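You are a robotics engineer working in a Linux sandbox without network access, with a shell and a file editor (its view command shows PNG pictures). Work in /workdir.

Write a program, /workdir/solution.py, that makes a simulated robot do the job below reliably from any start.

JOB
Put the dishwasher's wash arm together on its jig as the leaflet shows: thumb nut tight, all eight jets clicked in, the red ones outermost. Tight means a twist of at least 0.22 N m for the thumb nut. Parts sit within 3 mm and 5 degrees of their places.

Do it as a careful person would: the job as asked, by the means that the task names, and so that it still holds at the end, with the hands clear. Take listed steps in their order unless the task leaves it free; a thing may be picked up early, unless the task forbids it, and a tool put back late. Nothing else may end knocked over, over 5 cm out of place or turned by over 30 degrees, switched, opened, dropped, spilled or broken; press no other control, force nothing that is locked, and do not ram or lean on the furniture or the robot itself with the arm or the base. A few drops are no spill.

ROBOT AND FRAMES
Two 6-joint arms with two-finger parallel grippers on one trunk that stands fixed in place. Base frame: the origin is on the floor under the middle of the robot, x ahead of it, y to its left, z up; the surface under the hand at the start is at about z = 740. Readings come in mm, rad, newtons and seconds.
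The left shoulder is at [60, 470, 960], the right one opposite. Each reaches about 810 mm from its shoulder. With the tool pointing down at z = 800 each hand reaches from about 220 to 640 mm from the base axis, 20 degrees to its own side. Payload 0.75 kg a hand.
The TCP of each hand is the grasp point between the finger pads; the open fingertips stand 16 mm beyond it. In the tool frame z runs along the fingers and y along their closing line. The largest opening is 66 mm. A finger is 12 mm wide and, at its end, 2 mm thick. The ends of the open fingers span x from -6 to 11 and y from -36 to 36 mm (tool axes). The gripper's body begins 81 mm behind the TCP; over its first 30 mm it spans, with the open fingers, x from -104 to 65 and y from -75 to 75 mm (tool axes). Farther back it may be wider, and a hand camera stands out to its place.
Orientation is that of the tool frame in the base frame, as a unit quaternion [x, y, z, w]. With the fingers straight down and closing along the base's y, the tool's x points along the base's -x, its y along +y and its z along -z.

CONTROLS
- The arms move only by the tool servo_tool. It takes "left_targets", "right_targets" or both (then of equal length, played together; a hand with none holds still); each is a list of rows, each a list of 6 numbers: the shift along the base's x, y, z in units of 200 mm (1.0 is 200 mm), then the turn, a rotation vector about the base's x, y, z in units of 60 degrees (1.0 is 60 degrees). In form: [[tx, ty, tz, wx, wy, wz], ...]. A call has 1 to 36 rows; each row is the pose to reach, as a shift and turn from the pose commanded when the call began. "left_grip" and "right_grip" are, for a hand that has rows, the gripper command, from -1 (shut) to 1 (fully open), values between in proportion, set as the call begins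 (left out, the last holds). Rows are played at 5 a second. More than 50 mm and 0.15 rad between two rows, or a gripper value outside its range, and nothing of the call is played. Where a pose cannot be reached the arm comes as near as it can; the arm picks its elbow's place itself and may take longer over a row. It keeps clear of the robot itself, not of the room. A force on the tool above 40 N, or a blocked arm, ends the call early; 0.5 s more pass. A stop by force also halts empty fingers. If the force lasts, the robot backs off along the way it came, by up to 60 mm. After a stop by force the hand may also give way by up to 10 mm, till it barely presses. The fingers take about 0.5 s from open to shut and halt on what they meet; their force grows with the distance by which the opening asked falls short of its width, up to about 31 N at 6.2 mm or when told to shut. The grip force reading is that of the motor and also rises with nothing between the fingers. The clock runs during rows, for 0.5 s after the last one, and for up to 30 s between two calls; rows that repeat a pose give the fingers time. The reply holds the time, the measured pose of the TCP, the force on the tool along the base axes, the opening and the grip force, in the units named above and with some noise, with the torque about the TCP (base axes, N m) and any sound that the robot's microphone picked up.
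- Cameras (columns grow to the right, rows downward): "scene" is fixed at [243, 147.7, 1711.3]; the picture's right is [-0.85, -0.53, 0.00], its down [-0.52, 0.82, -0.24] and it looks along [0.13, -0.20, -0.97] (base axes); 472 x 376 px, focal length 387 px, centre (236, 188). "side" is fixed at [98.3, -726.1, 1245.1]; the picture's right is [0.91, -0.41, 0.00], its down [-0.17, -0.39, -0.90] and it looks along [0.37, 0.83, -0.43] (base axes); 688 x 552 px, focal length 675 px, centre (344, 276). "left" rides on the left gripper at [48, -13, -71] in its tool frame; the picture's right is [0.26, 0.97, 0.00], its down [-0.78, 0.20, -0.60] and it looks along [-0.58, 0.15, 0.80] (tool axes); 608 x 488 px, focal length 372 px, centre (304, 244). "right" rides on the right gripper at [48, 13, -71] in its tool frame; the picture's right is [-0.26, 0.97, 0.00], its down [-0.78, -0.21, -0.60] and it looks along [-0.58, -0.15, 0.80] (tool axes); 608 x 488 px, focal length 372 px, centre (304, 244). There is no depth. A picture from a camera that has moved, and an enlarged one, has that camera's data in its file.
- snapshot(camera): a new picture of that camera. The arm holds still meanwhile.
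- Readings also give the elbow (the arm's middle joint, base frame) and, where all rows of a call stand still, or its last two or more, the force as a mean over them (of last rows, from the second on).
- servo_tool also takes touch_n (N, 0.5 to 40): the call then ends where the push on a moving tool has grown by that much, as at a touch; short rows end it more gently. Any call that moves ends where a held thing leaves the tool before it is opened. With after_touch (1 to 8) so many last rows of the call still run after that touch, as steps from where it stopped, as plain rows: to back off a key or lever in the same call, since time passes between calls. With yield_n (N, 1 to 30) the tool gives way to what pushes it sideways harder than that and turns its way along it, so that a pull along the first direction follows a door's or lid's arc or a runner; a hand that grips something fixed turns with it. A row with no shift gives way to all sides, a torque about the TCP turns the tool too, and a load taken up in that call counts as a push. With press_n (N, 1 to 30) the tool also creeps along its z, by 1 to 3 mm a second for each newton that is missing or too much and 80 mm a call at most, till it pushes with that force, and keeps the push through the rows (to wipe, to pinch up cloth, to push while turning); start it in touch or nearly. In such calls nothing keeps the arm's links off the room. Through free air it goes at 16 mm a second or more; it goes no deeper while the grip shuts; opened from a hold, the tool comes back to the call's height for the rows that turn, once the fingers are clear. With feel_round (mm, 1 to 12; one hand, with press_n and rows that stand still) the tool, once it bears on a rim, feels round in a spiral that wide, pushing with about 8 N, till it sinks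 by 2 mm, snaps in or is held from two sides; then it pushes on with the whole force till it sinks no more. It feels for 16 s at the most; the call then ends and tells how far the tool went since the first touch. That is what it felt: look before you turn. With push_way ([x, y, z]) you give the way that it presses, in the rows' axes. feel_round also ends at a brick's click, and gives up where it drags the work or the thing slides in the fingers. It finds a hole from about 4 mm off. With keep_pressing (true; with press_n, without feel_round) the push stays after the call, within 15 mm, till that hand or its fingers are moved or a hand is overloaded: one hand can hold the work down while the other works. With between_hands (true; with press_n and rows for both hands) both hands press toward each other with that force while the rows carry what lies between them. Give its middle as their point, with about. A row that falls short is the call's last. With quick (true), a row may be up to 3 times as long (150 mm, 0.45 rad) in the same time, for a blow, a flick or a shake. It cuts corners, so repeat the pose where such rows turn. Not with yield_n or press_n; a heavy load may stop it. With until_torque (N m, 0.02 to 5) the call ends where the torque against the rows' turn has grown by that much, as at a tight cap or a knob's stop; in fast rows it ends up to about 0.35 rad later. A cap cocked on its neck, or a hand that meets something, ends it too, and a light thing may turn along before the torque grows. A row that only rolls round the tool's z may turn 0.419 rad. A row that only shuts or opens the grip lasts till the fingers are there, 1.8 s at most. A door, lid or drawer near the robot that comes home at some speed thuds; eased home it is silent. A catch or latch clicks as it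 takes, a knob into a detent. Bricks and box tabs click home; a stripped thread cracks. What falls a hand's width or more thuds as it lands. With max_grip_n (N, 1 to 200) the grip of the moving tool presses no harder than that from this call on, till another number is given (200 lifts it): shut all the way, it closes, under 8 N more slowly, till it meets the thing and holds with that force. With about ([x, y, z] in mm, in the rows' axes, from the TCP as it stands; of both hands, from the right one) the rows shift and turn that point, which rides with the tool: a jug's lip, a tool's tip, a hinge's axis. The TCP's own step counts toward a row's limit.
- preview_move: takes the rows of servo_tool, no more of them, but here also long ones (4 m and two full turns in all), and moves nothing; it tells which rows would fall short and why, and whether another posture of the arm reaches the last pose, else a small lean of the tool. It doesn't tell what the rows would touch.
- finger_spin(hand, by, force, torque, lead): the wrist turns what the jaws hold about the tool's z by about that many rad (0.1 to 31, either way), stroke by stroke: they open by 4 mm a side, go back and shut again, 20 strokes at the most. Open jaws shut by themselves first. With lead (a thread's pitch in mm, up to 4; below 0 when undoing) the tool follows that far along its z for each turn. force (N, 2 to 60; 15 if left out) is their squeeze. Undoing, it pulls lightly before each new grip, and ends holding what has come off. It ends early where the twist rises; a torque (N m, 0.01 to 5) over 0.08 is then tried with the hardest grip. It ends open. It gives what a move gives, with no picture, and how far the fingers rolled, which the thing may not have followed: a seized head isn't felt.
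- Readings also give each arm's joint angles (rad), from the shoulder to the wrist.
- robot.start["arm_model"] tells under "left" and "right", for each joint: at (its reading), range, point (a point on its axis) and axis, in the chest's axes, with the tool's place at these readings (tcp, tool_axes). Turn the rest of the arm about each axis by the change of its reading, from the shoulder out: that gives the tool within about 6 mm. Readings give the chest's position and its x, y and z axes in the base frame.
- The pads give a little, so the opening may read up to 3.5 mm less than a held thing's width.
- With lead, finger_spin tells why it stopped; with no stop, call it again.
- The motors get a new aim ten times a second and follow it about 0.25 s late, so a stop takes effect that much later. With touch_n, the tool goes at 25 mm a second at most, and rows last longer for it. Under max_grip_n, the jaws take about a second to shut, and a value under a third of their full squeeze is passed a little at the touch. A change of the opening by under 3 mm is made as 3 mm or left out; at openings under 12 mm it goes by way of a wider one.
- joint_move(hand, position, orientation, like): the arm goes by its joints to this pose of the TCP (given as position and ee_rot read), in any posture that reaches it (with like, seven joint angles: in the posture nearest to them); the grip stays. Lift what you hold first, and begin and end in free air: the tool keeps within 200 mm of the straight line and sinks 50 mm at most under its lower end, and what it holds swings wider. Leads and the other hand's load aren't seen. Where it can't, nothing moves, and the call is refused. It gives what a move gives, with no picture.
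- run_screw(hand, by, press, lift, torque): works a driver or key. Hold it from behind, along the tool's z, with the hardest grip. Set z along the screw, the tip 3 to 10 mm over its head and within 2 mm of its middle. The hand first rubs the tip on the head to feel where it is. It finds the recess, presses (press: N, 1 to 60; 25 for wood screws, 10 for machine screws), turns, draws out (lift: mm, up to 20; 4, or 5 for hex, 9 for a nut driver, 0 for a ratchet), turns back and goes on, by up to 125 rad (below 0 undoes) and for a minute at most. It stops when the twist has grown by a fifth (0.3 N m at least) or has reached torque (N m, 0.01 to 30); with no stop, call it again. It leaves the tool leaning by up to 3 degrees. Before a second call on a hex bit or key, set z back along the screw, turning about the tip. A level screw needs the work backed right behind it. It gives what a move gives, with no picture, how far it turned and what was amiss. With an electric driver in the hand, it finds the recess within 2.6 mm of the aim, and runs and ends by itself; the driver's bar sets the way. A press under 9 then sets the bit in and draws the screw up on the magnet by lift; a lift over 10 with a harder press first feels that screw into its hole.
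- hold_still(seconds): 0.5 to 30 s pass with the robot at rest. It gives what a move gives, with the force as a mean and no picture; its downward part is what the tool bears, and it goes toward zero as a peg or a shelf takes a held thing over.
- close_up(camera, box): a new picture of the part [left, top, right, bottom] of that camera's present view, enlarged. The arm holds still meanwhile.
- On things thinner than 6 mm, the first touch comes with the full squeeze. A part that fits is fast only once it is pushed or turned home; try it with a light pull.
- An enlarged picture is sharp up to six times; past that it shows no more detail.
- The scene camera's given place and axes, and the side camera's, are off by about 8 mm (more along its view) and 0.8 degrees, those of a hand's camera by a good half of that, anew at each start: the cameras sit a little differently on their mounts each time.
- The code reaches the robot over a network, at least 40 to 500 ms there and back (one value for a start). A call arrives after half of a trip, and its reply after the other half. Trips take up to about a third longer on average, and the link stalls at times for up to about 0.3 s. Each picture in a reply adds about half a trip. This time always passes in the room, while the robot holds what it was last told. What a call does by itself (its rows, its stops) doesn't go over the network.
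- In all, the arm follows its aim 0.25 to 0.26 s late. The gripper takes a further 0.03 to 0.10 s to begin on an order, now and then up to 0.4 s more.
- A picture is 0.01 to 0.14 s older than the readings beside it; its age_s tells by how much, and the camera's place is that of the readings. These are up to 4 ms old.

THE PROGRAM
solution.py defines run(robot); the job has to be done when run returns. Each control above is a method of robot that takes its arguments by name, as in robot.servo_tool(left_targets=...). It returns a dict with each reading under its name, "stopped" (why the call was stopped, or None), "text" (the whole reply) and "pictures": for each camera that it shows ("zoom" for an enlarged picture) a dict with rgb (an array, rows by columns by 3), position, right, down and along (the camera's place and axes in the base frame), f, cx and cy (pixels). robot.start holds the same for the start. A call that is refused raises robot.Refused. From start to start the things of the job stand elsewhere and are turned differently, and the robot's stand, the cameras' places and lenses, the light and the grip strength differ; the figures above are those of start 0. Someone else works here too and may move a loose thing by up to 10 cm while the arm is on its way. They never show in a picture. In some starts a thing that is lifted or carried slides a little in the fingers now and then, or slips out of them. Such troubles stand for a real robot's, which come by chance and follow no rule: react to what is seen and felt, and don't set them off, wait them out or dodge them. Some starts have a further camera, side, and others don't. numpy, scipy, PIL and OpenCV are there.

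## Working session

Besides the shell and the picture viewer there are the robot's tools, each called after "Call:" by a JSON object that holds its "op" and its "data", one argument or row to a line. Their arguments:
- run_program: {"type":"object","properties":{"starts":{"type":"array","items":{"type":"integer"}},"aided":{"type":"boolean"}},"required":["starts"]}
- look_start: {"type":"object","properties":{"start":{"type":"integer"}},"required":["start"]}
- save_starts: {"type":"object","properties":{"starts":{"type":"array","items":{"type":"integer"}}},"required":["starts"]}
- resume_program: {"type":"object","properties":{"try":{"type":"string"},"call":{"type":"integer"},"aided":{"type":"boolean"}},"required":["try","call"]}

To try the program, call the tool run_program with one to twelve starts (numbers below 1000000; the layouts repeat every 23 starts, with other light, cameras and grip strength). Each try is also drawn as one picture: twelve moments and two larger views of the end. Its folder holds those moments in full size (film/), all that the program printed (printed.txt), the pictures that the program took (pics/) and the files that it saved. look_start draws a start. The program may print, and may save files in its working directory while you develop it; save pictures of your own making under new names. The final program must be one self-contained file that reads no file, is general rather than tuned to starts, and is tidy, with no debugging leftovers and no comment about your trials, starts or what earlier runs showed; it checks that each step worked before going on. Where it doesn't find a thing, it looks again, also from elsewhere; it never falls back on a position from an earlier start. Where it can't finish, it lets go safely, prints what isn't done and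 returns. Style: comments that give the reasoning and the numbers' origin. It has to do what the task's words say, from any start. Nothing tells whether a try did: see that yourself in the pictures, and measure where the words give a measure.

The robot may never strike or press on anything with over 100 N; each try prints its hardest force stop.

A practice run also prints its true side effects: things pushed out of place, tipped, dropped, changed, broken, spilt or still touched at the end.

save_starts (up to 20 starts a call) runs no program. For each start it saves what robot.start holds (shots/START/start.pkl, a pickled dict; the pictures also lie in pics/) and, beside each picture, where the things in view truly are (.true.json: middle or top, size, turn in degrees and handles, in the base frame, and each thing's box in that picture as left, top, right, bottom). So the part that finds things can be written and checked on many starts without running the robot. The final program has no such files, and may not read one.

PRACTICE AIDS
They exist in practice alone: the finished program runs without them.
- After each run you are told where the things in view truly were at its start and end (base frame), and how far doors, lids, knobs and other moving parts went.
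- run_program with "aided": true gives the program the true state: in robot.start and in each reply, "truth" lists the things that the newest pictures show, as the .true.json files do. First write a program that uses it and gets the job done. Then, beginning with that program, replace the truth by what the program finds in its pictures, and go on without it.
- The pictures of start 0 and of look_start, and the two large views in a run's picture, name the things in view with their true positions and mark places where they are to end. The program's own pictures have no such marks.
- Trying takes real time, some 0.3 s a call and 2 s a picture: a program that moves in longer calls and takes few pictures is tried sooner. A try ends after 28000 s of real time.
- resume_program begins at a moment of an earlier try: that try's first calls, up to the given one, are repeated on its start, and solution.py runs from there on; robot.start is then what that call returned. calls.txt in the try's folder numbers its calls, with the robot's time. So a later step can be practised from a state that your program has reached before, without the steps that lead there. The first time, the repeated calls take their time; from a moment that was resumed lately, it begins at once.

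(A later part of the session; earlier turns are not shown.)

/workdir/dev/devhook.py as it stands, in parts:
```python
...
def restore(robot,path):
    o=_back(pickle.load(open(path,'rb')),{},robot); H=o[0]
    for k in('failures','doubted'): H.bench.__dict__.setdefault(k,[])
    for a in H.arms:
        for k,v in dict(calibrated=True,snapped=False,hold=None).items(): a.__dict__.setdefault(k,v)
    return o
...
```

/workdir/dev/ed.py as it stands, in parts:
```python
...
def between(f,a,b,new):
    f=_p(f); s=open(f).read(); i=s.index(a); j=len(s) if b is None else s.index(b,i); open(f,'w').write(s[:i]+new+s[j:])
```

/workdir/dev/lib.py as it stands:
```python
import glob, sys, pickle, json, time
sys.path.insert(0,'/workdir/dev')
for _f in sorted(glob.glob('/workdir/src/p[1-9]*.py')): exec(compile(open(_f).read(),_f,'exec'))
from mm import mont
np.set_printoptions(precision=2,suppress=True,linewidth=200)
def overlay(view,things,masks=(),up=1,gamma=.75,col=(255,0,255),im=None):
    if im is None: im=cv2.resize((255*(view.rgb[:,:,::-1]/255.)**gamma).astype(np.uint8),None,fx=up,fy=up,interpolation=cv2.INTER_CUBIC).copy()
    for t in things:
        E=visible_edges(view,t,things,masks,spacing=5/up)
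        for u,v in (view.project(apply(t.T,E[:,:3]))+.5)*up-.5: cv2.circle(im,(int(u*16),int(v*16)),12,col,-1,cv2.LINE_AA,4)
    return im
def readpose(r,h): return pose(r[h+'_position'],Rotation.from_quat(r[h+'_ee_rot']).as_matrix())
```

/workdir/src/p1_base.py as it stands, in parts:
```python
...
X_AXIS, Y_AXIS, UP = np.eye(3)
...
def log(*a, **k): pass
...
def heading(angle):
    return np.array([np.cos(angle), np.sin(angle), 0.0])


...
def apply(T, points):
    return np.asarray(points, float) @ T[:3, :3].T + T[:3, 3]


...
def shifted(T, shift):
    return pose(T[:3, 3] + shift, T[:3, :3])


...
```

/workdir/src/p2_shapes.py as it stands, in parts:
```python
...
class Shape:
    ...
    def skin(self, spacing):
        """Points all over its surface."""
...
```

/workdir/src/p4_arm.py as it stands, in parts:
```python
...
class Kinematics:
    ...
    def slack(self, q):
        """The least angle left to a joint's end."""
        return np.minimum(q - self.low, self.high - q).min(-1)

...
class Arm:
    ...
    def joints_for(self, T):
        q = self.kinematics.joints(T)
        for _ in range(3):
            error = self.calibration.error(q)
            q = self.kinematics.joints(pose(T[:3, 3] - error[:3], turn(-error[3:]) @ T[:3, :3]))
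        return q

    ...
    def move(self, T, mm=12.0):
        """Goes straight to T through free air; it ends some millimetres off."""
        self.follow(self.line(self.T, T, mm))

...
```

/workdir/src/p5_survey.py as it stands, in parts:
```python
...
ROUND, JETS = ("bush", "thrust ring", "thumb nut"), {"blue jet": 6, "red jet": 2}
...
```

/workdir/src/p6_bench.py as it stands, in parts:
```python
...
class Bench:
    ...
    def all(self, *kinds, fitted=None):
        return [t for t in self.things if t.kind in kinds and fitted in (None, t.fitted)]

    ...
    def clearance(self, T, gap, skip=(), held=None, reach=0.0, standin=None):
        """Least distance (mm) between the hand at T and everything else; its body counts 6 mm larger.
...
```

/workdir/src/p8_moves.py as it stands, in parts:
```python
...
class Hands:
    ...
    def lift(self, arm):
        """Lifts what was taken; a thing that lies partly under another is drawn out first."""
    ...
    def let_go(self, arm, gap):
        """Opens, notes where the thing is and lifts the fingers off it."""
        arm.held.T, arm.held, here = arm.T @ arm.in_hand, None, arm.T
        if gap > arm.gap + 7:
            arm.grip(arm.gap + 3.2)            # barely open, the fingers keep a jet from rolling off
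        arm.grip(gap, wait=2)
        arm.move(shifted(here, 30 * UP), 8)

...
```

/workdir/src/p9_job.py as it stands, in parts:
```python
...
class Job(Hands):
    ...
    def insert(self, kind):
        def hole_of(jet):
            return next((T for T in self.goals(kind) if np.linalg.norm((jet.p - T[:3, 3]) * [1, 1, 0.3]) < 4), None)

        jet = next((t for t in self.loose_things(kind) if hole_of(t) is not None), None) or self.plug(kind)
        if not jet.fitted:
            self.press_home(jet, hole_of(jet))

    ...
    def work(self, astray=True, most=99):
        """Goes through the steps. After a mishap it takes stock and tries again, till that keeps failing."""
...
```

```bash
cd /workdir; cat src/p9_job.py; cat dev/full.py dev/devhook.py dev/build.py
```

```text
# ---------------------------------------------------------------- the assembly

# For each part on the spindle: its height on the jig, and the height at which it first meets a close fit
# (the spindle's top; for the wash arm, the top of the bush).
STACK = {"bush": (HUB_TOP, SPINDLE_TOP), "wash arm": (HUB_TOP + FLANGE, HUB_TOP + 34),
         "thrust ring": (HUB_TOP + FLANGE + ARM_HEIGHT, SPINDLE_TOP),
         "thumb nut": (HUB_TOP + FLANGE + ARM_HEIGHT + RING_HEIGHT, SPINDLE_TOP)}
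HOLES = {"blue jet": BLUE_HOLES, "red jet": RED_HOLES}
PITCH, THREAD = 1.5, 9.3               # the nut sinks 1.5 mm a turn, 9.3 mm from where it first rests
TWIST = 0.35                           # N m as read: the 0.22 asked for, 0.05 of joint friction, and a margin


class Job(Hands):
    def __init__(self, robot):
        super().__init__(robot)
        self.tight = False
        # Room is made before these two parts: at first, and once the wash arm no longer lies in the way.
        self.clearings = {"bush": 0, "thrust ring": 0}

    def goals(self, kind):
        """The places that are still to be filled with this kind."""
        if kind in STACK:
            return [self.bench.one("jig").T @ pose(STACK[kind][0] * UP)]
        bar = self.bench.one("wash arm")
        level = bar.T if bar.fitted else self.goals("wash arm")[0]
        places = [level @ pose([x, 0, BAR - JET_SHOULDER]) for x in HOLES[kind]]
        return [T for T in places if all(np.linalg.norm(t.p - T[:3, 3]) > 15 for t in self.bench.all(*JETS, fitted=True))]

    def rises(self, kind):
        """Heights over its goal at which a thing may have come to rest, the right one first."""
        if kind in JETS:
            return [0, 3.5, 7]
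        return np.r_[THREAD * (kind == "thumb nut"), np.arange(3, SPINDLE_TOP - STACK[kind][0], 3)]

    def loose_things(self, kind):
        """The things of this kind that aren't fitted yet. If the map has none, the hands' cameras search:
        first the jig, into which a thing may have slid, then the bench all round it."""
        bench, middle = self.bench, self.bench.one("jig").p
        for shift in np.array([[x, y, 0] for x in (-40, -170, -280) for y in (0, 150, -150)] + [[-90, 300, 0], [-90, -300, 0]]):
            arm = min(self.arms, key=lambda a: np.linalg.norm(middle + shift - a.kinematics.shoulder))
            for T in self.outlooks(arm, middle + shift):
                if bench.all(kind, fitted=False):
                    return bench.all(kind, fitted=False)
                arm.grip(60, wait=1)
                self.travel(arm, T)
                view = bench.look(arm)[0]
                bench.things += filter(None, [bench.find_in_place(view, kind, self.goals(kind), self.rises(kind), arm.masks())])
                bench.search(view, masks=arm.masks())
        raise Trouble(f"no loose {kind} is in sight")

    def relay(self, plan):
        log('detour', desc(plan))
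        self.pick(plan)
        self.set_down(plan.arm, [plan.place.T], plan.place.tool)

    def shove(self, plan):
        """Pushes a thing along the mat with the shut fingers."""
        arm, first = plan.arm, plan.pick.tool
        log('detour shove', plan.thing.p, first[:3, 3], plan.place.tool[:3, 3])
        arm.grip(40, wait=1)
        self.travel(arm, lookout(arm, first, first[:3, 3]))
        self.bench.look(arm)
        arm.grip(0, wait=1)
        arm.move(shifted(first, 25 * UP))
        arm.reach(first, 1.5)
        arm.move(plan.place.tool, 5)
        arm.move(shifted(arm.T, 30 * UP), 8)
        self.survey()

    def fetch(self, kind):
        """Takes a loose thing of this kind in a hold that suits its place; returns the plan."""
        bench, goals = self.bench, self.goals(kind)
        for detours_left in (2, 1, 0):
            things = self.loose_things(kind)
            plan = fitting_plan(bench, self.arms, things, goals, BEARABLE)
            if not detours_left or plan and plan.cost < (2 if kind == "wash arm" else 1) * GOOD:
                break
            detour = (pushing_plan(bench, self.arms, things[0], goals) if kind == "wash arm"
                      else restaging_plan(bench, self.arms, things, goals, bench))
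            if not detour or plan and plan.cost < detour.cost:
                break
            (self.shove if kind == "wash arm" else self.relay)(detour)
        if not plan:
            raise Trouble(f"no {kind} can be taken as it lies")
        log('plan', desc(plan))
        self.pick(plan)
        return plan

    def make_room(self, before):
        """Lays aside the parts that would be hard to take once the assembly has grown, the easiest first.

        The job can go on without it, so after five attempts it counts as done."""
        self.clearings[before] += 1
        bench, finished, next_up = self.bench, copy.copy(self.bench), copy.copy(self.bench)
        finished.things = ([t for t in bench.things if t.fitted or t.kind not in HOLDS]
                           + [Thing(kind, goal) for kind in HOLDS for goal in self.goals(kind)])
        next_up.things = [t for t in bench.things if t.kind != "wash arm"] + [Thing("wash arm", self.goals("wash arm")[0])]

        def effort(thing, where):
            plan = best_plan(where, self.arms, [thing], HOLDS[thing.kind], [], BEARABLE)
            return plan.cost if plan else BEARABLE

        due = [t for t in bench.all(*JETS, "thrust ring", "thumb nut", fitted=False)
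               if effort(t, finished) > np.clip(effort(t, bench) + 1, 2.8, GOOD)]
        for thing in sorted(due, key=lambda t: effort(t, bench)):
            detour = restaging_plan(bench, self.arms, [thing], self.goals(thing.kind), next_up)
            if detour:
                self.relay(detour)
        self.clearings[before] = 5

    # --- putting a thing into its fit

    def tool_for(self, arm, goal):
        """The tool pose that puts the held thing at goal; a round thing keeps its present turn."""
        now = arm.T @ arm.in_hand
        if arm.held.kind != "wash arm":
            goal = pose(goal[:3, 3], axes_along(goal[:3, 2], now[:3, 1]))
        return goal @ inverse(arm.in_hand)

    def line_up(self, arm, stand, height):
        """Looks at the held thing and its goal in one picture, and brings it over the goal, never upward.

        Returns the stand, which is chosen anew if the thing has swung in the fingers."""
        for _ in range(4):
            self.see_held(arm, self.bench.look(arm)[0])
            miss = step_between(arm.T, shifted(self.tool_for(arm, stand.T), height * UP))
            log('line up', miss * [1, 1, 1, 57, 57, 57])
            if np.hypot(*miss[:2]) < 4 and np.linalg.norm(miss[3:]) < 0.04:
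                return stand
            if angle_between(self.tool_for(arm, stand.T)[:3, 2], stand.tool[:3, 2]) > 4 * DEG:
                stand = self.stand_for_held(arm, [stand.T], stand.tool)
                self.travel(arm, shifted(stand.tool, max(height + 10, height - miss[2]) * UP))
            else:
                arm.move(shifted(self.tool_for(arm, stand.T), max(height, height - miss[2] - 6) * UP), 6)
        raise Trouble(f"the {arm.held.kind} doesn't line up with its place")

    def lower(self, arm, goal, entry, *push):
        """Lowers the held thing into its fit, which begins entry mm over the goal, and pushes it on (see press)."""
        tool, on_rim = self.tool_for(arm, goal), 0
        for _ in range(60):
            height, felt = arm.T[2, 3] - tool[2, 3], arm.reading("wrist_force")[2]
            aside = np.linalg.norm((arm.T - tool)[:2, 3])
            if height < entry - 2.2:
                return arm.press(tool, arm.in_hand[:3, 3], *push)
            if felt > TOUCH and height < entry + 3:
                # It stands on the rim: slide to the middle, and then round it in growing circles.
                on_rim += 1
                if on_rim > 20:
                    break
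                arm.steer(shifted(tool, 0.15 * max(on_rim - 3, 0) * heading(on_rim) + (height + (felt - 6) / 2) * UP), 1)
            else:
                careful = 0.7 if aside > 0.8 + max(height - entry, 0) / 3 else 2 if height < entry + 7 else 4
                arm.steer(shifted(tool, -10 * UP), careful)
            log('lower', on_rim, state(arm, goal))
        raise Trouble(f"the {arm.held.kind} doesn't find its way in")

    def confirm(self, arm, thing, goal, rises):
        """Looks for a thing in its place, close under the hand, and corrects the map."""
        self.bench.things.remove(thing)
        seen = self.bench.find_in_place(arm.view(), thing.kind, [goal], rises, arm.masks())
        if not seen:
            raise Trouble(f"the {thing.kind} isn't in its place")
        thing.T = seen.T
        self.bench.things.append(thing)

    def stack(self, kind):
        (level, rim), rises = STACK[kind], self.rises(kind)
        thing, goal = self.loose_things(kind)[0], self.goals(kind)[0]

        def seated():
            return np.linalg.norm(thing.p - goal[:3, 3] - rises[0] * UP) < 2.5

        if not seated():
            plan = fitting_plan(self.bench, self.arms, [thing], [goal], BEARABLE)
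            if plan and np.linalg.norm((thing.T - goal)[:2, 3]) < 3 and thing.p[2] < TABLE + rim - 2:
                self.pick(plan, lift=False)    # it is stuck part of the way down
                arm, stand = plan.arm, plan.place
            else:
                plan = self.fetch(kind)
                arm, stand = plan.arm, self.stand_for_held(plan.arm, [plan.place.T], plan.place.tool)
                self.travel(arm, shifted(stand.tool, (SPINDLE_TOP - level + 20) * UP))
                checkpoint(kind + ' over', self, plan)
                stand = self.line_up(arm, stand, SPINDLE_TOP - level + 8)
                if rim < SPINDLE_TOP:
                    arm.move(shifted(self.tool_for(arm, stand.T), (rim - level + 14) * UP), 6)
                    stand = self.line_up(arm, stand, rim - level + 8)
            goal, arm.snapped = stand.T, False
            # A part that wedges on the way slides on under about 13 N; at 18 N it would slide in the fingers.
            self.lower(arm, goal, rim - level, 18, rises[0] + 2, 0.012)
            self.let_go(arm, stand.gap)
            self.confirm(arm, thing, goal, rises)
            if not seated():
                raise Rethink(f"the {kind} is stuck over its place")
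        thing.T, thing.fitted = shifted(goal, rises[0] * UP), True

    # --- the thumb nut

    def nut_stroke(self, nut):
        """The arm, its first tool pose and the angle of the best stroke about the spindle.

        A hand that has to lean to reach the nut swings round it, and can do so only on the near side."""
        best, angles = (0, None, None, 0), np.arange(0, 720, 10) * DEG
        for hold in HOLDS[nut.kind]:
            tools = np.array([pose(nut.p, turn(-a * UP)) for a in angles]) @ inverse(hold.in_hand)
            for arm in self.arms:
                q = arm.kinematics.joints(tools)
                offset = pose(arm.calibration.error(q[arm.kinematics.slack(q).argmax()])[:3])
                if arm.kinematics.slack(arm.kinematics.joints(inverse(offset) @ tools)).max() < 0.03:
                    continue
                q, run = np.tile([arm.joints_for(T) for T in tools[:36]], (2, 1)), 0
                for i, free in enumerate(arm.kinematics.slack(q) > 0.14):
                    run = (run + 1 if run and np.abs(q[i] - q[i - 1]).max() < 0.45 else 1) * free
                    run = min(run, 30)
                    if run - 6 * hold.cost > best[0]:
                        best = (run - 6 * hold.cost, arm, tools[i - run + 1], (run - 1.5) * 10 * DEG)
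        if best[3] < 0.5:
            raise Trouble("the thumb nut is out of reach for turning")
        return best[1:]

    def twist_home(self, arm, axis):
        """Twists the gripped nut on in small steps; tells whether it bore TWIST, or what the fingers can give."""
        arm.grip(0, wait=2)
        rate = np.linalg.solve(arm.kinematics.jacobian(arm.q), np.r_[np.cross(-UP, arm.T[:3, 3] - axis), -UP])
        twists = []
        for _ in range(16):
            # The wrist gives about 12 N m for each rad, so a step adds 0.18 N m at most.
            arm.send([arm.q + arm.lead + 0.015 * rate] * 3)
            twists.append(-np.dot(arm.reading("moment"), arm.T[:3, 2]) / -arm.T[2, 2])
            log('ramp', twists[-1], state(arm))
            if twists[-1] > TWIST or len(twists) > 5 and min(twists[-4:]) > TWIST - 0.06:
                return True
        return False

    def tighten(self, kind):
        nut = self.bench.one(kind)
        seat = self.goals(nut.kind)[0][:3, 3]
        arm, first, angle = self.nut_stroke(nut)
        log('stroke', arm.hand, angle, angle_between(first[:3, 2], -UP) / DEG)
        arm.grip(48, wait=1)
        self.travel(arm, shifted(first, 16 * UP))
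        self.bench.look(arm)
        for _ in range(int(16 * np.pi / angle) + 8):
            arm.reach(first, 1.8)
            # 24 N slip at about 0.35 N m, which spares the thread when the nut lands at speed.
            arm.grip(0, 24, wait=2)
            log('gripped', arm.gap, arm.reading('grasp_force'), state(arm))
            path = [arm.nearest_joints(turned_about(first, seat, -a * UP)) for a in np.arange(0, angle, 0.13)]
            stop = arm.play([q - path[0] + arm.q for q in path[1:]], 0, 0.5,
                            press_n=2.5, push_way=[0, 0, -1], until_torque=0.15)
            turned = (0.3 - turn_of(arm.T[:3, :3] @ first[:3, :3].T)[2]) % (2 * np.pi) - 0.3
            sunk = min(PITCH * turned / (2 * np.pi), nut.p[2] - seat[2]) * UP
            nut.T, first = shifted(nut.T, -sunk), shifted(first, -sunk)
            log('turned', turned, nut.p - seat, step_between(turned_about(first, seat, -turned * UP), arm.T)[:3], state(arm))
            tight = stop and "torque" in stop and self.twist_home(arm, seat)
            arm.grip(48, wait=2)
            if tight:
                arm.move(shifted(arm.T, 25 * UP), 8)
                self.confirm(arm, nut, pose(seat), np.arange(0, 12, 3))
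                if nut.p[2] > seat[2] + 2.5:
                    raise Trouble("the thumb nut binds before it is down")
                nut.T, self.tight = pose(seat), True
                return
            back = np.linspace(turned, 0, int(turned / 0.13) + 2)[1:]
            arm.follow([arm.nearest_joints(shifted(turned_about(first, seat, -a * UP), 4 * UP)) for a in back])
        raise Trouble("the thumb nut doesn't get tight")

    # --- the jets

    def plug(self, kind):
        """Brings a jet into a hole and pushes it as hard as the fingers' friction allows; returns the jet."""
        plan = self.fetch(kind)
        arm, jet = plan.arm, plan.thing
        stand = self.stand_for_held(arm, self.goals(kind), plan.place.tool)
        self.travel(arm, shifted(stand.tool, 28 * UP))
        checkpoint(kind + ' over', self, plan)
        stand, arm.snapped = self.line_up(arm, stand, JET_SHOULDER - JET_END + 8), False
        self.lower(arm, stand.T, JET_SHOULDER - JET_END, 23)
        jet.fitted = arm.snapped
        self.let_go(arm, stand.gap)
        if jet.fitted:
            jet.T = stand.T
        else:
            self.confirm(arm, jet, stand.T, self.rises(kind))
        return jet

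    def press_home(self, jet, goal):
        """Presses on the tip of a jet that stands in its hole, with the shut fingers."""
        hold = HOLDS[jet.kind][0]
        stand, arm = min(((best_stand(self.bench, a, hold, jet, [jet.T], BEARABLE, a.T), a) for a in self.arms),
                         key=lambda option: option[0].cost)
        if stand.T is None:
            raise Trouble(f"a {jet.kind} is out of reach for pressing")
        # The hand leans, so the lower edge of the fingers' ends is what touches.
        edge = np.array([FINGER_X - 5, 0, 16])
        arm.grip(40, wait=1)
        self.travel(arm, shifted(stand.tool, 32 * UP))
        self.bench.look(arm)
        self.confirm(arm, jet, goal, self.rises(jet.kind))
        arm.grip(0, wait=2)
        tool = shifted(stand.tool, jet.p + JET_TIP * UP - apply(stand.tool, edge))
        arm.snapped = False
        arm.reach(shifted(tool, 1.5 * UP), early=5)
        # Such fits take 25 N at most; the robot stops by itself at 40.
        borne = arm.press(shifted(tool, min(goal[2, 3] - jet.p[2], 0) * UP), edge, 34)
        arm.move(shifted(arm.T, 25 * UP), 8)
        if not arm.snapped:
            arm.grip(40)
            self.confirm(arm, jet, goal, self.rises(jet.kind))
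            if borne < 32 or jet.p[2] > goal[2, 3] + 0.5:
                raise Rethink(f"a {jet.kind} doesn't click in")
        jet.T, jet.fitted = goal, True

    def insert(self, kind):
        def hole_of(jet):
            return next((T for T in self.goals(kind) if np.linalg.norm((jet.p - T[:3, 3]) * [1, 1, 0.3]) < 4), None)

        jet = next((t for t in self.loose_things(kind) if hole_of(t) is not None), None) or self.plug(kind)
        if not jet.fitted:
            self.press_home(jet, hole_of(jet))

    # --- the whole job

    def open_steps(self):
        """What is still to do, in the leaflet's order."""
        steps = []
        for kind in STACK:
            steps += [("make room", self.make_room, kind)] * (self.clearings.get(kind, 5) < 5)
            steps += [(f"put the {kind} on", self.stack, kind)] * (not self.bench.all(kind, fitted=True))
        steps += [] if self.tight else [("tighten the thumb nut", self.tighten, "thumb nut")]
        return steps + [(f"click in a {kind}", self.insert, kind) for kind, count in JETS.items()
                        for _ in range(count - len(self.bench.all(kind, fitted=True)))]

    def take_stock(self):
        """Frees the hands, maps the bench anew and sees to it that both arms are calibrated."""
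        for arm in self.arms:
            if not arm.parked:
                self.bench.failures.append(arm.T)
                self.put_aside(arm)
        kinds = JETS if self.bench.all("wash arm", fitted=True) else ["wash arm"] if self.bench.all("bush", fitted=True) else []
        self.survey([(kind, self.goals(kind), self.rises(kind)) for kind in kinds])
        for arm in self.arms:
            if not arm.calibrated:
                self.calibrate(arm)

    def work(self, astray=True, most=99):
        """Goes through the steps. After a mishap it takes stock and tries again, till that keeps failing."""
        failures = rethinks = 0
        while self.open_steps() and failures < 8 and most:
            name, step, kind = self.open_steps()[0]
            try:
                if astray:
                    self.take_stock()
                    checkpoint('stock', self)
                step(kind)
                failures, rethinks, astray = 0, 0, False
                most -= 1
                checkpoint('DONE ' + name, self)
            except Exception as trouble:       # a refused call or a fit gone astray is one more mishap
                log('TROUBLE', name, trouble, '' if isinstance(trouble, Trouble) else 'CRASH ' + traceback.format_exc())
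                rethinks += isinstance(trouble, Rethink)
                astray = not isinstance(trouble, Rethink) or rethinks % 3 == 0
                failures += astray
        for arm in self.arms:
            self.put_aside(arm)
            self.park(arm)
def run(robot):
    H=Job(Proxy(robot))
    try: H.work()
    except Exception: log('CRASH',traceback.format_exc()); print(traceback.format_exc())
    print('open',[s[0] for s in H.open_steps()],'clock',H.bench.robot.clock)
import pickle, time, os, traceback
np.set_printoptions(precision=2,suppress=True,linewidth=200)
def dump(name,obj): pickle.dump(obj,open(name+'.pkl','wb'))
def vdict(v): return dict(rgb=v.rgb,f=v.f,cx=v.centre[0]+.5,cy=v.centre[1]+.5,position=v.given[:3,3],right=v.given[:3,0],down=v.given[:3,1],along=v.given[:3,2],T=v.T)
_n=[0]; _t0=time.time()
def log(*a,view=None,things=(),masks=()):
    tag=''
    if view is not None:
        _n[0]+=1; tag='#%03d'%_n[0]; os.makedirs('o',exist_ok=True)
        im=(255*(view.rgb[:,:,::-1]/255.)**.7).astype(np.uint8).copy()
        for ts,ms,col in((things,masks,(255,0,255)),(masks[:1],(),(0,255,255))):
            for t in ts:
                E=visible_edges(view,t,things,ms,spacing=6)
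                for u,v in view.project(apply(t.T,E[:,:3])): cv2.circle(im,(int(u*16),int(v*16)),10,col,-1,cv2.LINE_AA,4)
        cv2.putText(im,tag+' '+str(a[0]),(4,16),0,.6,(0,255,0),1); cv2.imwrite('o/%03d.jpg'%_n[0],im,[1,92])
    with open('log.txt','a') as f: print('%4.0f'%(time.time()-_t0),tag,*[('%.2f'%x if isinstance(x,float) else [round(float(y),2) for y in x] if isinstance(x,list) and x and isinstance(x[0],float) else x) for x in a],file=f)
def desc(p):
    if not p: return 'NONE'
    f=lambda s:'%.1f l%d g%d'%(s.cost,angle_between(s.tool[:3,2],-UP)/DEG,s.gap-p.hold.width)
    return '%s %s %s[%.1f: %s > %s]'%(p.thing.kind,p.thing.p.round(),p.arm.hand[0],p.cost,f(p.pick),f(p.place))
class Proxy:
    """counts calls, records them for analysis"""
    def __init__(s,r,start=None,n=0): s.r=r; s.start=start or r.start; s.Refused=r.Refused; s.n=n; s.clock=0
    def __getattr__(s,k):
        if k.startswith('__') or k=='r': raise AttributeError(k)
        f=getattr(s.r,k)
        def g(**kw):
            s.n+=1; _P[0]=s; rep=f(**kw); s.clock=rep.get('clock',s.clock)
            t=[l for l in rep['text'].splitlines() if not l.startswith(('clock','left_','right_','chest')) and 'joints allow' not in l and 'stops so far' not in l]
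            if t and k not in('snapshot','close_up'): log('   TEXT',k,' | '.join(t)[:300])
            return rep
        return g
    def __getstate__(s): return dict(start={k:v for k,v in s.start.items()},n=s.n,clock=s.clock)
    def __setstate__(s,d): s.__dict__.update(d)
_P=[None]
def _plain(o,memo):
    if id(o) in memo: return memo[id(o)]
    if isinstance(o,Shape): return ('@shape',[k for k,v in SHAPES.items() if v is o][0])
    if type(o).__name__ in('Proxy','Thing','Bench','Arm','Hands','Job','Kinematics','Calibration','Plan','Hold','Stand'):
        d={}; memo[id(o)]=r=['@obj',type(o).__name__,d]
        d.update({k:_plain(v,memo) for k,v in o.__dict__.items() if k not in('r','Refused')}); return r
    if isinstance(o,list): return [_plain(v,memo) for v in o]
    if isinstance(o,dict): return {k:_plain(v,memo) for k,v in o.items() if k!='pictures' or 'arm_model' in o}
    return o
def _back(o,memo,robot):
    if isinstance(o,tuple) and o and isinstance(o[0],str) and o[0]=='@shape': return SHAPES[o[1]]
    if isinstance(o,list) and o and isinstance(o[0],str) and o[0]=='@obj':
        if id(o) not in memo:
            x=memo[id(o)]=object.__new__(globals()[o[1]]); x.__dict__.update({k:_back(v,memo,robot) for k,v in o[2].items()})
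            if o[1]=='Proxy': x.r=robot; x.Refused=robot.Refused; _P[0]=x
        return memo[id(o)]
    if isinstance(o,list): return [_back(v,memo,robot) for v in o]
    if isinstance(o,dict): return {k:_back(v,memo,robot) for k,v in o.items()}
    return o
def checkpoint(name,*objs):
    n=_P[0].n; dump('cp%d'%n,_plain(list(objs),{})); log('CHECKPOINT',name,'call',n,'clock',_P[0].clock)
def restore(robot,path):
    o=_back(pickle.load(open(path,'rb')),{},robot); H=o[0]
    for k in('failures','doubted'): H.bench.__dict__.setdefault(k,[])
    for a in H.arms:
        for k,v in dict(calibrated=True,snapped=False,hold=None).items(): a.__dict__.setdefault(k,v)
    return o
def state(arm,goal=None,tool=False):
    T=arm.T@arm.in_hand if arm.held and not tool else arm.T
    with open('forces.txt','a') as f: print(arm.hand[0],*np.r_[arm.q,arm.lead,arm.reading('wrist_force'),arm.reading('moment')].round(5),file=f)
    s='' if goal is None else 'off %s tilt %.1f'%(T[:3,3]-goal[:3,3],angle_between(T[:3,2],goal[:3,2])/DEG)
    return '%s F %s M %s lead %s'%(s,np.array(arm.reading('wrist_force')),np.array(arm.reading('moment')),(arm.lead*1000).round())
import glob,sys
s=''.join(open(f).read() for f in sorted(glob.glob('/workdir/src/p[0-9]*.py')))
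if len(sys.argv)>1: s+='\n\n'+open('/workdir/dev/devhook.py').read()+'\n\n'+open(sys.argv[1]).read()
open('/workdir/solution.py','w').write(s.rstrip()+'\n'); compile(s,'s','exec'); print(len(s.splitlines()),'lines')
```

```bash
cd /workdir; cat dev/e21.py; cat dev/sim.py; cat dev/T dev/L dev/S; grep -n "CHECKPOINT\|TROUBLE" runs/025_start8/log.txt | head -30; ls runs | tail -12
```

```text
def run(robot):
    H,=restore(robot,'/workdir/runs/025_start8/cp91.pkl'); arm=H.arms[1]
    arm.reply=robot.hold_still(seconds=0.5); arm.lead=np.zeros(6)
    def show(s): print(s,arm.T[:3,3],'far %.0f'%np.hypot(*(arm.T[:3,3]-arm.kinematics.shoulder)[:2]),arm.q.round(3)*1000,(arm.lead*1000).round(),arm.reading('wrist_force'),arm.reply['stopped'])
    show('at'); here=arm.T
    for dy in(-45,-75,-110):
        T=shifted(here,[-10,dy,2])
        try:
            arm.move(T,8); show('slid'); arm.move(shifted(T,30*UP),8); show('up30'); arm.move(shifted(T,75*UP),25); show('up75')
        except Trouble as e: print(e)
        arm.move(shifted(T,4*UP),8); show('down')
"""offline planner test: python dev/sim.py 0 1 2 (real layouts) or 100 101 (random ones)"""
exec(open('/workdir/dev/lib.py').read())
from multiprocessing import Pool
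OFF={0:(-3,-22),1:(13,-8),2:(1,-9),3:(6,16),4:(0,-14),5:(12,-12),6:(-4,18),7:(-9,-5),8:(7,10),9:(-3,16),10:(6,-5),11:(6,-11)}
def desc(p):
    if not p: return 'NONE'
    f=lambda s:'%.1f l%d'%(s.cost,angle_between(s.tool[:3,2],-UP)/DEG)
    return '%s%s%s[%.1f: h%.1f %s>%s]'%(p.thing.kind[:3],p.thing.p[:2].round().astype(int).tolist(),p.arm.hand[0],p.cost,p.hold.cost,f(p.pick),f(p.place))
class R:
    class Refused(Exception): pass
def layout(s):
    if s<12:
        K,area=pickle.load(open(f'/workdir/dev/map{s}.pkl','rb')); return [Thing(k,T) for k,T in K],area,OFF[s]
    g=np.random.default_rng(s); U=g.uniform
    j=np.array([U(420,530),U(-75,135),TABLE]); Q=turn(90*DEG*UP)
    th=[Thing('mat',pose(j-[16,0,0],Q)),Thing('tray',pose(j+[-77,358,0],Q)),Thing('jig',pose(j,Q)),Thing('drainer',pose(j+[-125,120,0],Q))]
    def free(t,m):
        P=apply(t.T,t.shape.skin(5)); return all(o.distance(P).min()>m for o in th[1:] if not(o.kind=='jig' and t.kind in JETS)) and (t.kind not in JETS or th[2].distance(P[P[:,2]>TABLE+7]).min()>.3)
    def add(f,m):
        while True:
            t=f()
            if free(t,m) and min(np.hypot(t.p[0]-60,t.p[1]-470*k) for k in(-1,1))<(735 if t.kind in JETS else 720): th.append(t); return
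    add(lambda:Thing('wash arm',pose(j+[U(75,130),U(-50,150),0],turn(U(75,105)*DEG*UP))),8)
    for k in ROUND: add(lambda:Thing(k,pose(j+[U(-190,40),U(-250,280) if g.random()<.2 else U(-250,0),0])),20)
    def jet(k):
        p=j+[U(-225,190) if g.random()<.3 else U(-200,60),U(-220,290),0]; p[2]=level_under(p,th[2:3])+JET_RADIUS
        return lying(k,p,U(0,7))
    for k,n in JETS.items():
        for _ in range(n): add(lambda:jet(k),5)
    c=apply(th[0].T,th[0].shape.corners)
    return th,np.column_stack([c.min(0)[:2]-[40,40],c.max(0)[:2]+[45,190]]),(0,0)
class Sim(Job):
    def relay(s,plan):
        s.out.append('~'+desc(plan)); s.worst=max(s.worst,plan.pick.cost+plan.hold.cost); plan.thing.T=plan.place.T
    def shove(s,plan): s.out.append('~SHOVE[[9:'); plan.thing.T=shifted(plan.thing.T,(plan.place.tool-plan.pick.tool)[:3,3]*.9)
    def pick(s,plan,lift=0):
        s.worst=max(s.worst,plan.pick.cost+plan.hold.cost)
        if plan.cost>GOOD: s.out.append(desc(plan))
    def loose_things(s,kind): return s.bench.all(kind,fitted=False)
    def stack(s,kind):
        p=s.fetch(kind); p.thing.T=shifted(p.place.T,0*UP); p.thing.fitted=True
    def insert(s,kind): s.stack(kind)
    def tighten(s,kind):
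        a,f,ang=s.nut_stroke(s.bench.one(kind)); s.tight=True
        if ang<1.8: s.out.append('stroke %.1f'%ang)
def make(s):
    r=R(); r.start=pickle.load(open(f'/workdir/shots/{s%12}/start.pkl','rb')); H=Sim(r); H.out=[]; H.worst=0
    H.bench.things,H.bench.area,off=layout(s)
    for a in H.arms: a.calibration.x[11:13]=off
    return H
def one(s):
    H=make(s); t0=time.time(); res='ok'
    while H.open_steps():
        name,step,kind=H.open_steps()[0]
        try: step(kind)
        except Trouble as e:
            res='FAIL '+str(e)+' '+str([(t.p[:2]-H.bench.one('jig').p[:2]).round().tolist()+[round(min(np.hypot(t.p[0]-60,t.p[1]-470*k) for k in(-1,1)))] for t in H.bench.all(kind,fitted=False)]); break
    return s,res,H.worst,time.time()-t0,H.out
if __name__=='__main__':
    v='-v' in sys.argv; S=eval(sys.argv[1]); n=0
    for s,res,w,t,out in Pool(2).imap(one,S):
        n+=res=='ok'
        if v or res!='ok' or w>6: print(s,res,'worst %.1f t%d'%(w,t),'detours',sum(o[0]=='~' for o in out),*[o for o in out if v and(o[0]!='~' or float(o.split('[')[2].split(':')[0])>6)],flush=True)
    print('ok',n,'of',len(S))
#!/bin/bash
# only troubles
for r in "$@"; do for d in /workdir/runs/$r*; do echo "== $d $(grep -c detour $d/log.txt) detours, $(grep -c 'heard: snap' $d/log.txt) snaps"; grep -n -E 'TROUBLE|CRASH|Error|TEXT' $d/log.txt | grep -v 'heard: snap$\|torque grew' | sed 's/:.*\(TEXT servo_tool\|TROUBLE\)//; s/  */ /g; s/hand out of reach, approached as far as the arm can/OOR/; s/(1 is at the shoulder)//; s/click in a/>/; s/; the commanded.*//' | cut -c1-120 | uniq -f1 -c | sed 's/^ *1 //; s/^ *//'; done; done
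#!/bin/bash
# show a log tersely: dev/L run [from [to]]
f=$(ls -d /workdir/runs/$1* | tail -1)/log.txt
grep -v 'joints allow' $f | sed 's/  */ /g; s/\[ /[/g; s/ \]/]/g' | sed -n "${2:-1},${3:-\$}p" | cut -c1-200
#!/bin/bash
# short log: only plans and troubles
for r in "$@"; do for d in /workdir/runs/$r*; do echo "== $d"; grep -E 'TROUBLE|CRASH|Error|TEXT|plan|detour|refound|in place|stroke' $d/log.txt | grep -v ' look \| mount \|heard: snap$' | sed 's/  */ /g; s/\[ /[/g; s/ \]/]/g; s/CHECKPOINT //; s/TEXT servo_tool //; s/\. / /g; s/\.\]/]/g' | cut -c1-130; done; done
9:  72  CHECKPOINT stock call 53 clock 73.70
10:  77  CHECKPOINT DONE make room call 53 clock 73.70
23: 101  CHECKPOINT bush over call 69 clock 103.90
45: 119  CHECKPOINT DONE put the bush on call 91 clock 123.40
62: 141  TROUBLE put the wash arm on the right arm was stopped in row 9 (right hand): the arm was blocked; the commanded pose is now the measured one 
64: 163  CHECKPOINT stock call 124 clock 169.60
69: 179  TROUBLE put the wash arm on the wash arm isn't where it was 
71: 189  CHECKPOINT stock call 142 clock 194.80
75: 204  TROUBLE put the wash arm on the wash arm isn't where it was 
77: 215  CHECKPOINT stock call 158 clock 223.60
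81: 233  TROUBLE put the wash arm on the wash arm isn't where it was 
83: 244  CHECKPOINT stock call 174 clock 252.10
87: 259  TROUBLE put the wash arm on the wash arm isn't where it was 
89: 270  CHECKPOINT stock call 190 clock 280.20
93: 285  TROUBLE put the wash arm on the wash arm isn't where it was 
95: 297  CHECKPOINT stock call 206 clock 308.60
99: 312  TROUBLE put the wash arm on the wash arm isn't where it was 
101: 325  CHECKPOINT stock call 222 clock 337.10
105: 343  TROUBLE put the wash arm on the wash arm isn't where it was 
024_start7
024_start8
024_start9
025_start10
025_start4
025_start6
025_start7
025_start8
025_start9
026_start8
027_start8
028_start8
```

```bash
cd /workdir; dev/L 025_start8 45 70; cat runs/028_start8/printed.txt | cut -c1-200; cat runs/027_start8/printed.txt | cut -c1-200 | head -20
```

```text
 119 CHECKPOINT DONE put the bush on call 91 clock 123.40
 120 plan wash arm [637. -24. 741.] r[7.0: 4.1 l40 g14 > 1.6 l40 g14]
 127 #013 look right unsure 0.012 score 0.94 [-0.13 -0.35 -0.61 -0.12 0.29 0.]
 127 locate wash arm 0.97 432 []
 129 #014 look right unsure 0.011 score 0.93 [0.04 0.05 0.11 -0.02 0.06 0.]
 129 close 0.96 496
 130 r [0.14 0.36 -28.08] [-5.7 -4.9 1.4] [-2. 3. -6. -9. -3. 7.] [-1. 1. -1. 1. 1. -1.]
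 130 r [0.96 0.8 -22.43] [-5.1 -5.2 1.2] [-2. 2. -2. -16. -16. 16.] [-1. 1. -1. -1. -1. 1.]
 131 r [0.06 0.3 -19.15] [-4.8 -3.9 1.4] [-2. 4. -2. -19. -17. 21.] [-1. 1. -1. -1. -1. 1.]
 131 r [-0.95 0.71 -13.17] [-5.4 -5. 1.9] [-1. -0. 3. -15. -17. 11.] [-1. 1. -1. -1. -1. 1.]
 132 r [-0.77 0.18 -9.06] [-5.7 -3.9 1.3] [1. -1. 8. -13. -21. 12.] [1. 1. -1. -1. -1. 1.]
 132 r [-1.55 -0.71 -6.8] [-1.5 -1. 1.5] [1. 0. 10. -7. -18. 9.] [1. 1. -1. -1. -1. 1.]
 132 r [0.36 -2.04 -1.65] [-2.6 -1.9 0.8] [0. 1. 9. -17. -13. 18.] [1. 1. -1. 1. -1. 1.]
 133 reach 7 [-0.3 0.19 -0.3 0.04 0.06 0.26]
 135 gripped 30.20 33.00
 138 #015 held wash arm [0.99] [-0.56 0.27 0.59 -0.12 -0.56 0.27]
 141 TEXT servo_tool stopped in row 9 (right hand): the arm was blocked; the commanded pose is now the measured one
 141 TROUBLE put the wash arm on the right arm was stopped in row 9 (right hand): the arm was blocked; the commanded pose is now the measured one 
 161 #016 in place wash arm 0.55 None None
 163 CHECKPOINT stock call 124 clock 169.60
 170 plan wash arm [473. 270. 741.] l[3.4: 1.2 l25 g14 > 1.7 l25 g14]
 177 #017 look left unsure 0.025 score 0.68 [-0.87 0.07 1.64 0.04 -0.16 0.02]
 179 #018 look left unsure 0.008 score 0.67 [-0.42 -0.21 0.44 0.07 -0.18 0.08]
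 179 locate wash arm 0.37 295 []
 179 TROUBLE put the wash arm on the wash arm isn't where it was 
 187 #019 in place wash arm 0.55 None None
at [632.25 -24.75 779.35] far 725 [ 733. 1384.  473. -443.  670.  684.] [0. 0. 0. 0. 0. 0.] [-6.0, -5.8, 1.6] None
slid [617.04 -60.61 778.31] far 691 [ 700. 1202.  856. -553.  460.  796.] [-14.  -6.   9.  15.  16. -13.] [4.4, 6.5, 5.4] None
up30 [617.46 -82.06 779.42] far 679 [ 676. 1182.  858. -476.  545.  710.] [ -2. -49.  -5.   2.   0.  -5.] [-1.1, -1.2, -3.8] None
up75 [623.16 -69.77 851.49] far 691 [ 684. 1079.  829. -429.  609.  648.] [  4. -52.   4.  -0.  -2.  -2.] [1.3, 2.1, -4.1] None
down [622.36 -70.08 800.57] far 690 [ 686. 1151.  880. -545.  479.  782.] [  4.  28. -10.   9.   2.  -8.] [1.1, 0.1, -1.3] None
slid [621.18 -97.81 778.64] far 673 [ 646. 1134.  991. -585.  394.  808.] [ -5. -10.  -9.  21.   6. -24.] [4.8, 5.5, -1.3] None
up30 [ 619.99 -103.3   797.59] far 669 [ 639. 1091.  992. -489.  454.  702.] [ -1. -31.  -5.  -5.   2.   3.] [1.8, 1.4, -5.5] None
up75 [625.16 -97.59 857.42] far 677 [ 643. 1002.  962. -438.  528.  639.] [  3. -40.   0.  -3.   1.   1.] [0.2, 0.4, -4.7] None
down [622.18 -99.42 801.34] far 673 [ 644. 1084. 1014. -576.  403.  792.] [ 2. 28. -9.  5. -1. -2.] [-0.1, -0.3, 0.0] None
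slid [ 621.81 -131.37  778.49] far 656 [ 593. 1072. 1124. -623.  305.  813.] [ -7. -13.  -5.  19.  10. -17.] [3.9, 4.4, -2.1] None
up30 [ 622.04 -139.56  803.17] far 652 [ 581. 1014. 1131. -506.  366.  686.] [  1. -24.  -6.  -1.  11.   3.] [4.4, 3.3, -5.3] None
up75 [ 622.66 -132.06  854.57] far 656 [ 591.  933. 1099. -415.  459.  593.] [  3. -34.  -2. -15.   1.  13.] [0.6, -0.1, -4.7] None
down [ 622.16 -133.06  799.67] far 655 [ 592. 1025. 1140. -604.  325.  794.] [ -1.  27.  -1. -11.  -7.  10.] [0.5, 0.6, -0.6] None
[626.36 -29.1  785.36] [ 734. 1354.  498. -422.  708.  658.] [0. 0. 0. 0. 0. 0.] [2.2, 2.4, -4.5] [0.04, -0.04, 0.03] None
[628.9  -27.57 794.67] [ 734. 1349.  479. -421.  722.  653.] [ -0. -15.  18.  -1. -14.   5.] [-0.3, -0.2, -4.3] [0.01, -0.06, 0.04] None
[629.99 -25.08 799.24] [ 734. 1347.  470. -414.  721.  644.] [ -0. -34.  27.  -8. -12.  14.] [8.4, 8.3, -6.4] [-0.06, 0.12, -0.05] None
[630.3  -24.95 800.38] [ 735. 1346.  469. -415.  721.  646.] [ -0. -53.  28.  -7. -13.  12.] [4.1, 4.4, -7.1] [0.05, -0.02, 0.01] None
[631.57 -23.5  806.36] [ 734. 1345.  454. -408.  732.  641.] [ -0. -71.  44. -14. -23.  17.] [4.5, 3.4, -7.4] [0.02, -0.04, 0.04] None
[635.21 -20.1  817.32] [ 734. 1344.  427. -405.  737.  635.] [ -0. -90.  71. -17. -29.  23.] [13.8, 11.3, -8.1] [0.01, 0.13, 0.0] None
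[637.64 -17.85 827.99] [ 734. 1342.  399. -398.  754.  627.] [  -0. -109.   99.  -24.  -46.   31.] [10.0, 9.1, -7.2] [-0.03, 0.03, -0.04] None
[637.62 -18.36 830.2 ] [ 734. 1341.  394. -396.  764.  625.] [0. 0. 0. 0. 0. 0.] [-4.6, -4.2, -2.8] [0.06, -0.03, 0.0] stopped in row 2 (right hand): the arm was blocked; the commanded pose is now the
[637.64 -18.56 830.3 ] [ 734. 1341.  392. -396.  766.  627.] [  0. -20.   2.  -0.  -2.  -2.] [-0.7, -0.7, -3.2] [0.06, -0.04, 0.04] None
[630.22 -25.76 809.66] [ 734. 1341.  443. -398.  764.  630.] [  0. -50.  11.   2.  -0.  -5.] [7.9, 7.0, -5.2] [-0.03, 0.0, -0.01] None
[620.2  -34.32 789.03] [ 734. 1332.  512. -398.  756.  628.] [ -0. -71.   1.   2.   8.  -3.] [9.8, 9.1, -7.2] [0.03, -0.01, 0.02] None
[612.22 -41.5  780.25] [ 734. 1313.  568. -396.  756.  642.] [ -0. -83.   6.  -0.   7. -17.] [12.3, 11.6, -5.5] [0.18, 0.1, -0.1] None
[606.09 -50.14 782.6 ] [ 732. 1269.  642. -401.  748.  658.] [  3. -69.  -8.   5.  15. -33.] [13.1, 11.0, -5.8] [-0.07, 0.29, -0.53] None
```

View /workdir/shots/8/pics/000_scene.png

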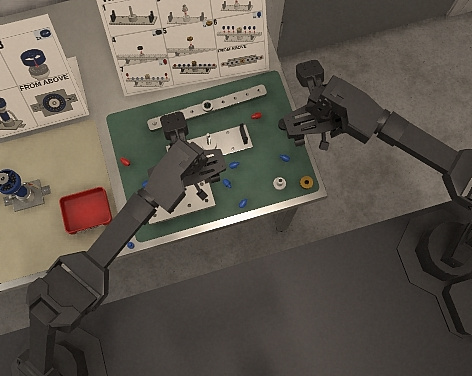

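```bash
cd /workdir; cp -r src src_bak8; cat dev/ed.py; cat > /tmp/ed1.py <<'EOF'
import sys; sys.path.insert(0,'/workdir/dev')
from ed import *
between('p8_moves','    def lift(self, arm):','    def let_go(self, arm, gap):','''    def lift(self, arm):
        """Lifts what was taken. A thing that lies partly under another is drawn out first, and the wash arm
        is drawn nearer: from some 690 mm off the shoulder on, that motor stalls under it."""
        here, thing = arm.T, arm.held
        held, small = apply(arm.in_hand, thing.shape.skin(4)), self.bench.all(*JETS, *ROUND, fitted=False)

        def strain(shift):
            far = np.hypot(*(here[:3, 3] + shift - arm.kinematics.shoulder)[:2])
            return (max(far - 650, 0) / 15) ** 2 * (thing.kind == "wash arm")

        def room(shift, skip=()):
            way = [*np.linspace(3 * UP, shift + 3 * UP, int(np.linalg.norm(shift) / 15) + 3)[1:]]
            return min(self.bench.clearance(shifted(here, s), arm.gap, [thing, *skip], held, here[0, 3] + 40)
                       for s in way + [shift + z * UP for z in (14, 26, 40, 55)])

        def cost(shift):
            # Small loose parts may be brushed aside if need be; nothing else may.
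            return 0.03 * np.linalg.norm(shift) + strain(shift) - min(room(shift), 3) - 4 * min(room(shift, small), 0)

        out = np.zeros(3)
        if room(out) < 0 or strain(out) > 1:
            shifts = [length * heading(a * np.pi / 12) for length in (8, 16, 26, 40, 60, 85, 110) for a in range(24)]
            out = min([out] + [s for s in shifts if strain(s) <= strain(out)
                               and arm.kinematics.slack(arm.joints_for(shifted(here, s))) > 0.03], key=cost)
            log('way out', out, room(out), strain(0 * out), strain(out))
            arm.move(shifted(here, out + 4 * UP), 6)
            thing.T = shifted(thing.T, out)
        arm.move(shifted(here, out + 30 * UP), 8)

''')
EOF
python /tmp/ed1.py; sed -n '/def lift/,/def let_go/p' src/p8_moves.py | tail -8
cat > dev/e22.py <<'EOF'
def run(robot):
    H,=restore(robot,'/workdir/runs/025_start8/cp91.pkl'); H.work(False,3)
EOF
python dev/build.py dev/e22.py
```

```text
def _p(f): return f if f.startswith('/') else '/workdir/src/'+f+('' if f.endswith('.py') else '.py')
def sub(f,a,b,n=1):
    f=_p(f); s=open(f).read(); assert s.count(a)>=1,(f,a); open(f,'w').write(s.replace(a,b) if n==0 else s.replace(a,b,n))
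def between(f,a,b,new):
    f=_p(f); s=open(f).read(); i=s.index(a); j=len(s) if b is None else s.index(b,i); open(f,'w').write(s[:i]+new+s[j:])
            out = min([out] + [s for s in shifts if strain(s) <= strain(out)
                               and arm.kinematics.slack(arm.joints_for(shifted(here, s))) > 0.03], key=cost)
            log('way out', out, room(out), strain(0 * out), strain(out))
            arm.move(shifted(here, out + 4 * UP), 6)
            thing.T = shifted(thing.T, out)
        arm.move(shifted(here, out + 30 * UP), 8)

    def let_go(self, arm, gap):
2138 lines
```

Call:
{"op": "resume_program", "data": {
  "try": "025_start8",
  "call": 91
}}

```text
start 8: the program ran to its end; ended at 269 s after 105 calls; force stops 0; side effects: none; picture: runs/029_start8/film.png
truly, at the start (base frame, mm): bearing bush middle [364.0, -162.0, 758.0], turned -150.0 degrees; wash arm middle [630.0, -36.0, 755.0], turned 93.0 degrees; thrust ring middle [524.0, -227.0, 747.0], turned 138.0 degrees; thumb nut middle [344.0, -231.0, 750.0], turned 77.0 degrees; blue jet middle [339.0, -52.0, 750.0], turned -54.0 degrees; blue jet middle [449.0, -60.0, 750.0], turned -85.0 degrees; blue jet middle [313.0, 260.0, 754.0], turned 129.0 degrees; red jet middle [569.0, -160.0, 750.0], turned 90.0 degrees; blue jet middle [429.0, -197.0, 750.0], turned 47.0 degrees; blue jet middle [403.0, -27.0, 750.0], turned -158.0 degrees; blue jet middle [464.0, 179.0, 750.0], turned -75.0 degrees; red jet middle [541.0, 222.0, 750.0], turned 37.0 degrees; jet drainer middle [395.0, 110.0, 749.0], turned -90.0 degrees; scrap tray middle [435.0, 350.0, 756.0], turned -90.0 degrees
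truly, at the end (base frame, mm): bearing bush middle [520.0, -10.0, 788.0], turned 152.0 degrees; wash arm middle [520.0, -10.0, 794.0], turned 90.0 degrees; thrust ring middle [520.0, -10.0, 814.0], turned 95.0 degrees; thumb nut middle [344.0, -231.0, 750.0], turned 77.0 degrees; blue jet middle [339.0, -52.0, 750.0], turned -54.0 degrees; blue jet middle [449.0, -60.0, 750.0], turned -85.0 degrees; blue jet middle [313.0, 260.0, 754.0], turned 129.0 degrees; red jet middle [569.0, -160.0, 750.0], turned 90.0 degrees; blue jet middle [429.0, -197.0, 750.0], turned 47.0 degrees; blue jet middle [403.0, -27.0, 750.0], turned -158.0 degrees; blue jet middle [464.0, 179.0, 750.0], turned -75.0 degrees; red jet middle [541.0, 222.0, 750.0], turned 37.0 degrees
```

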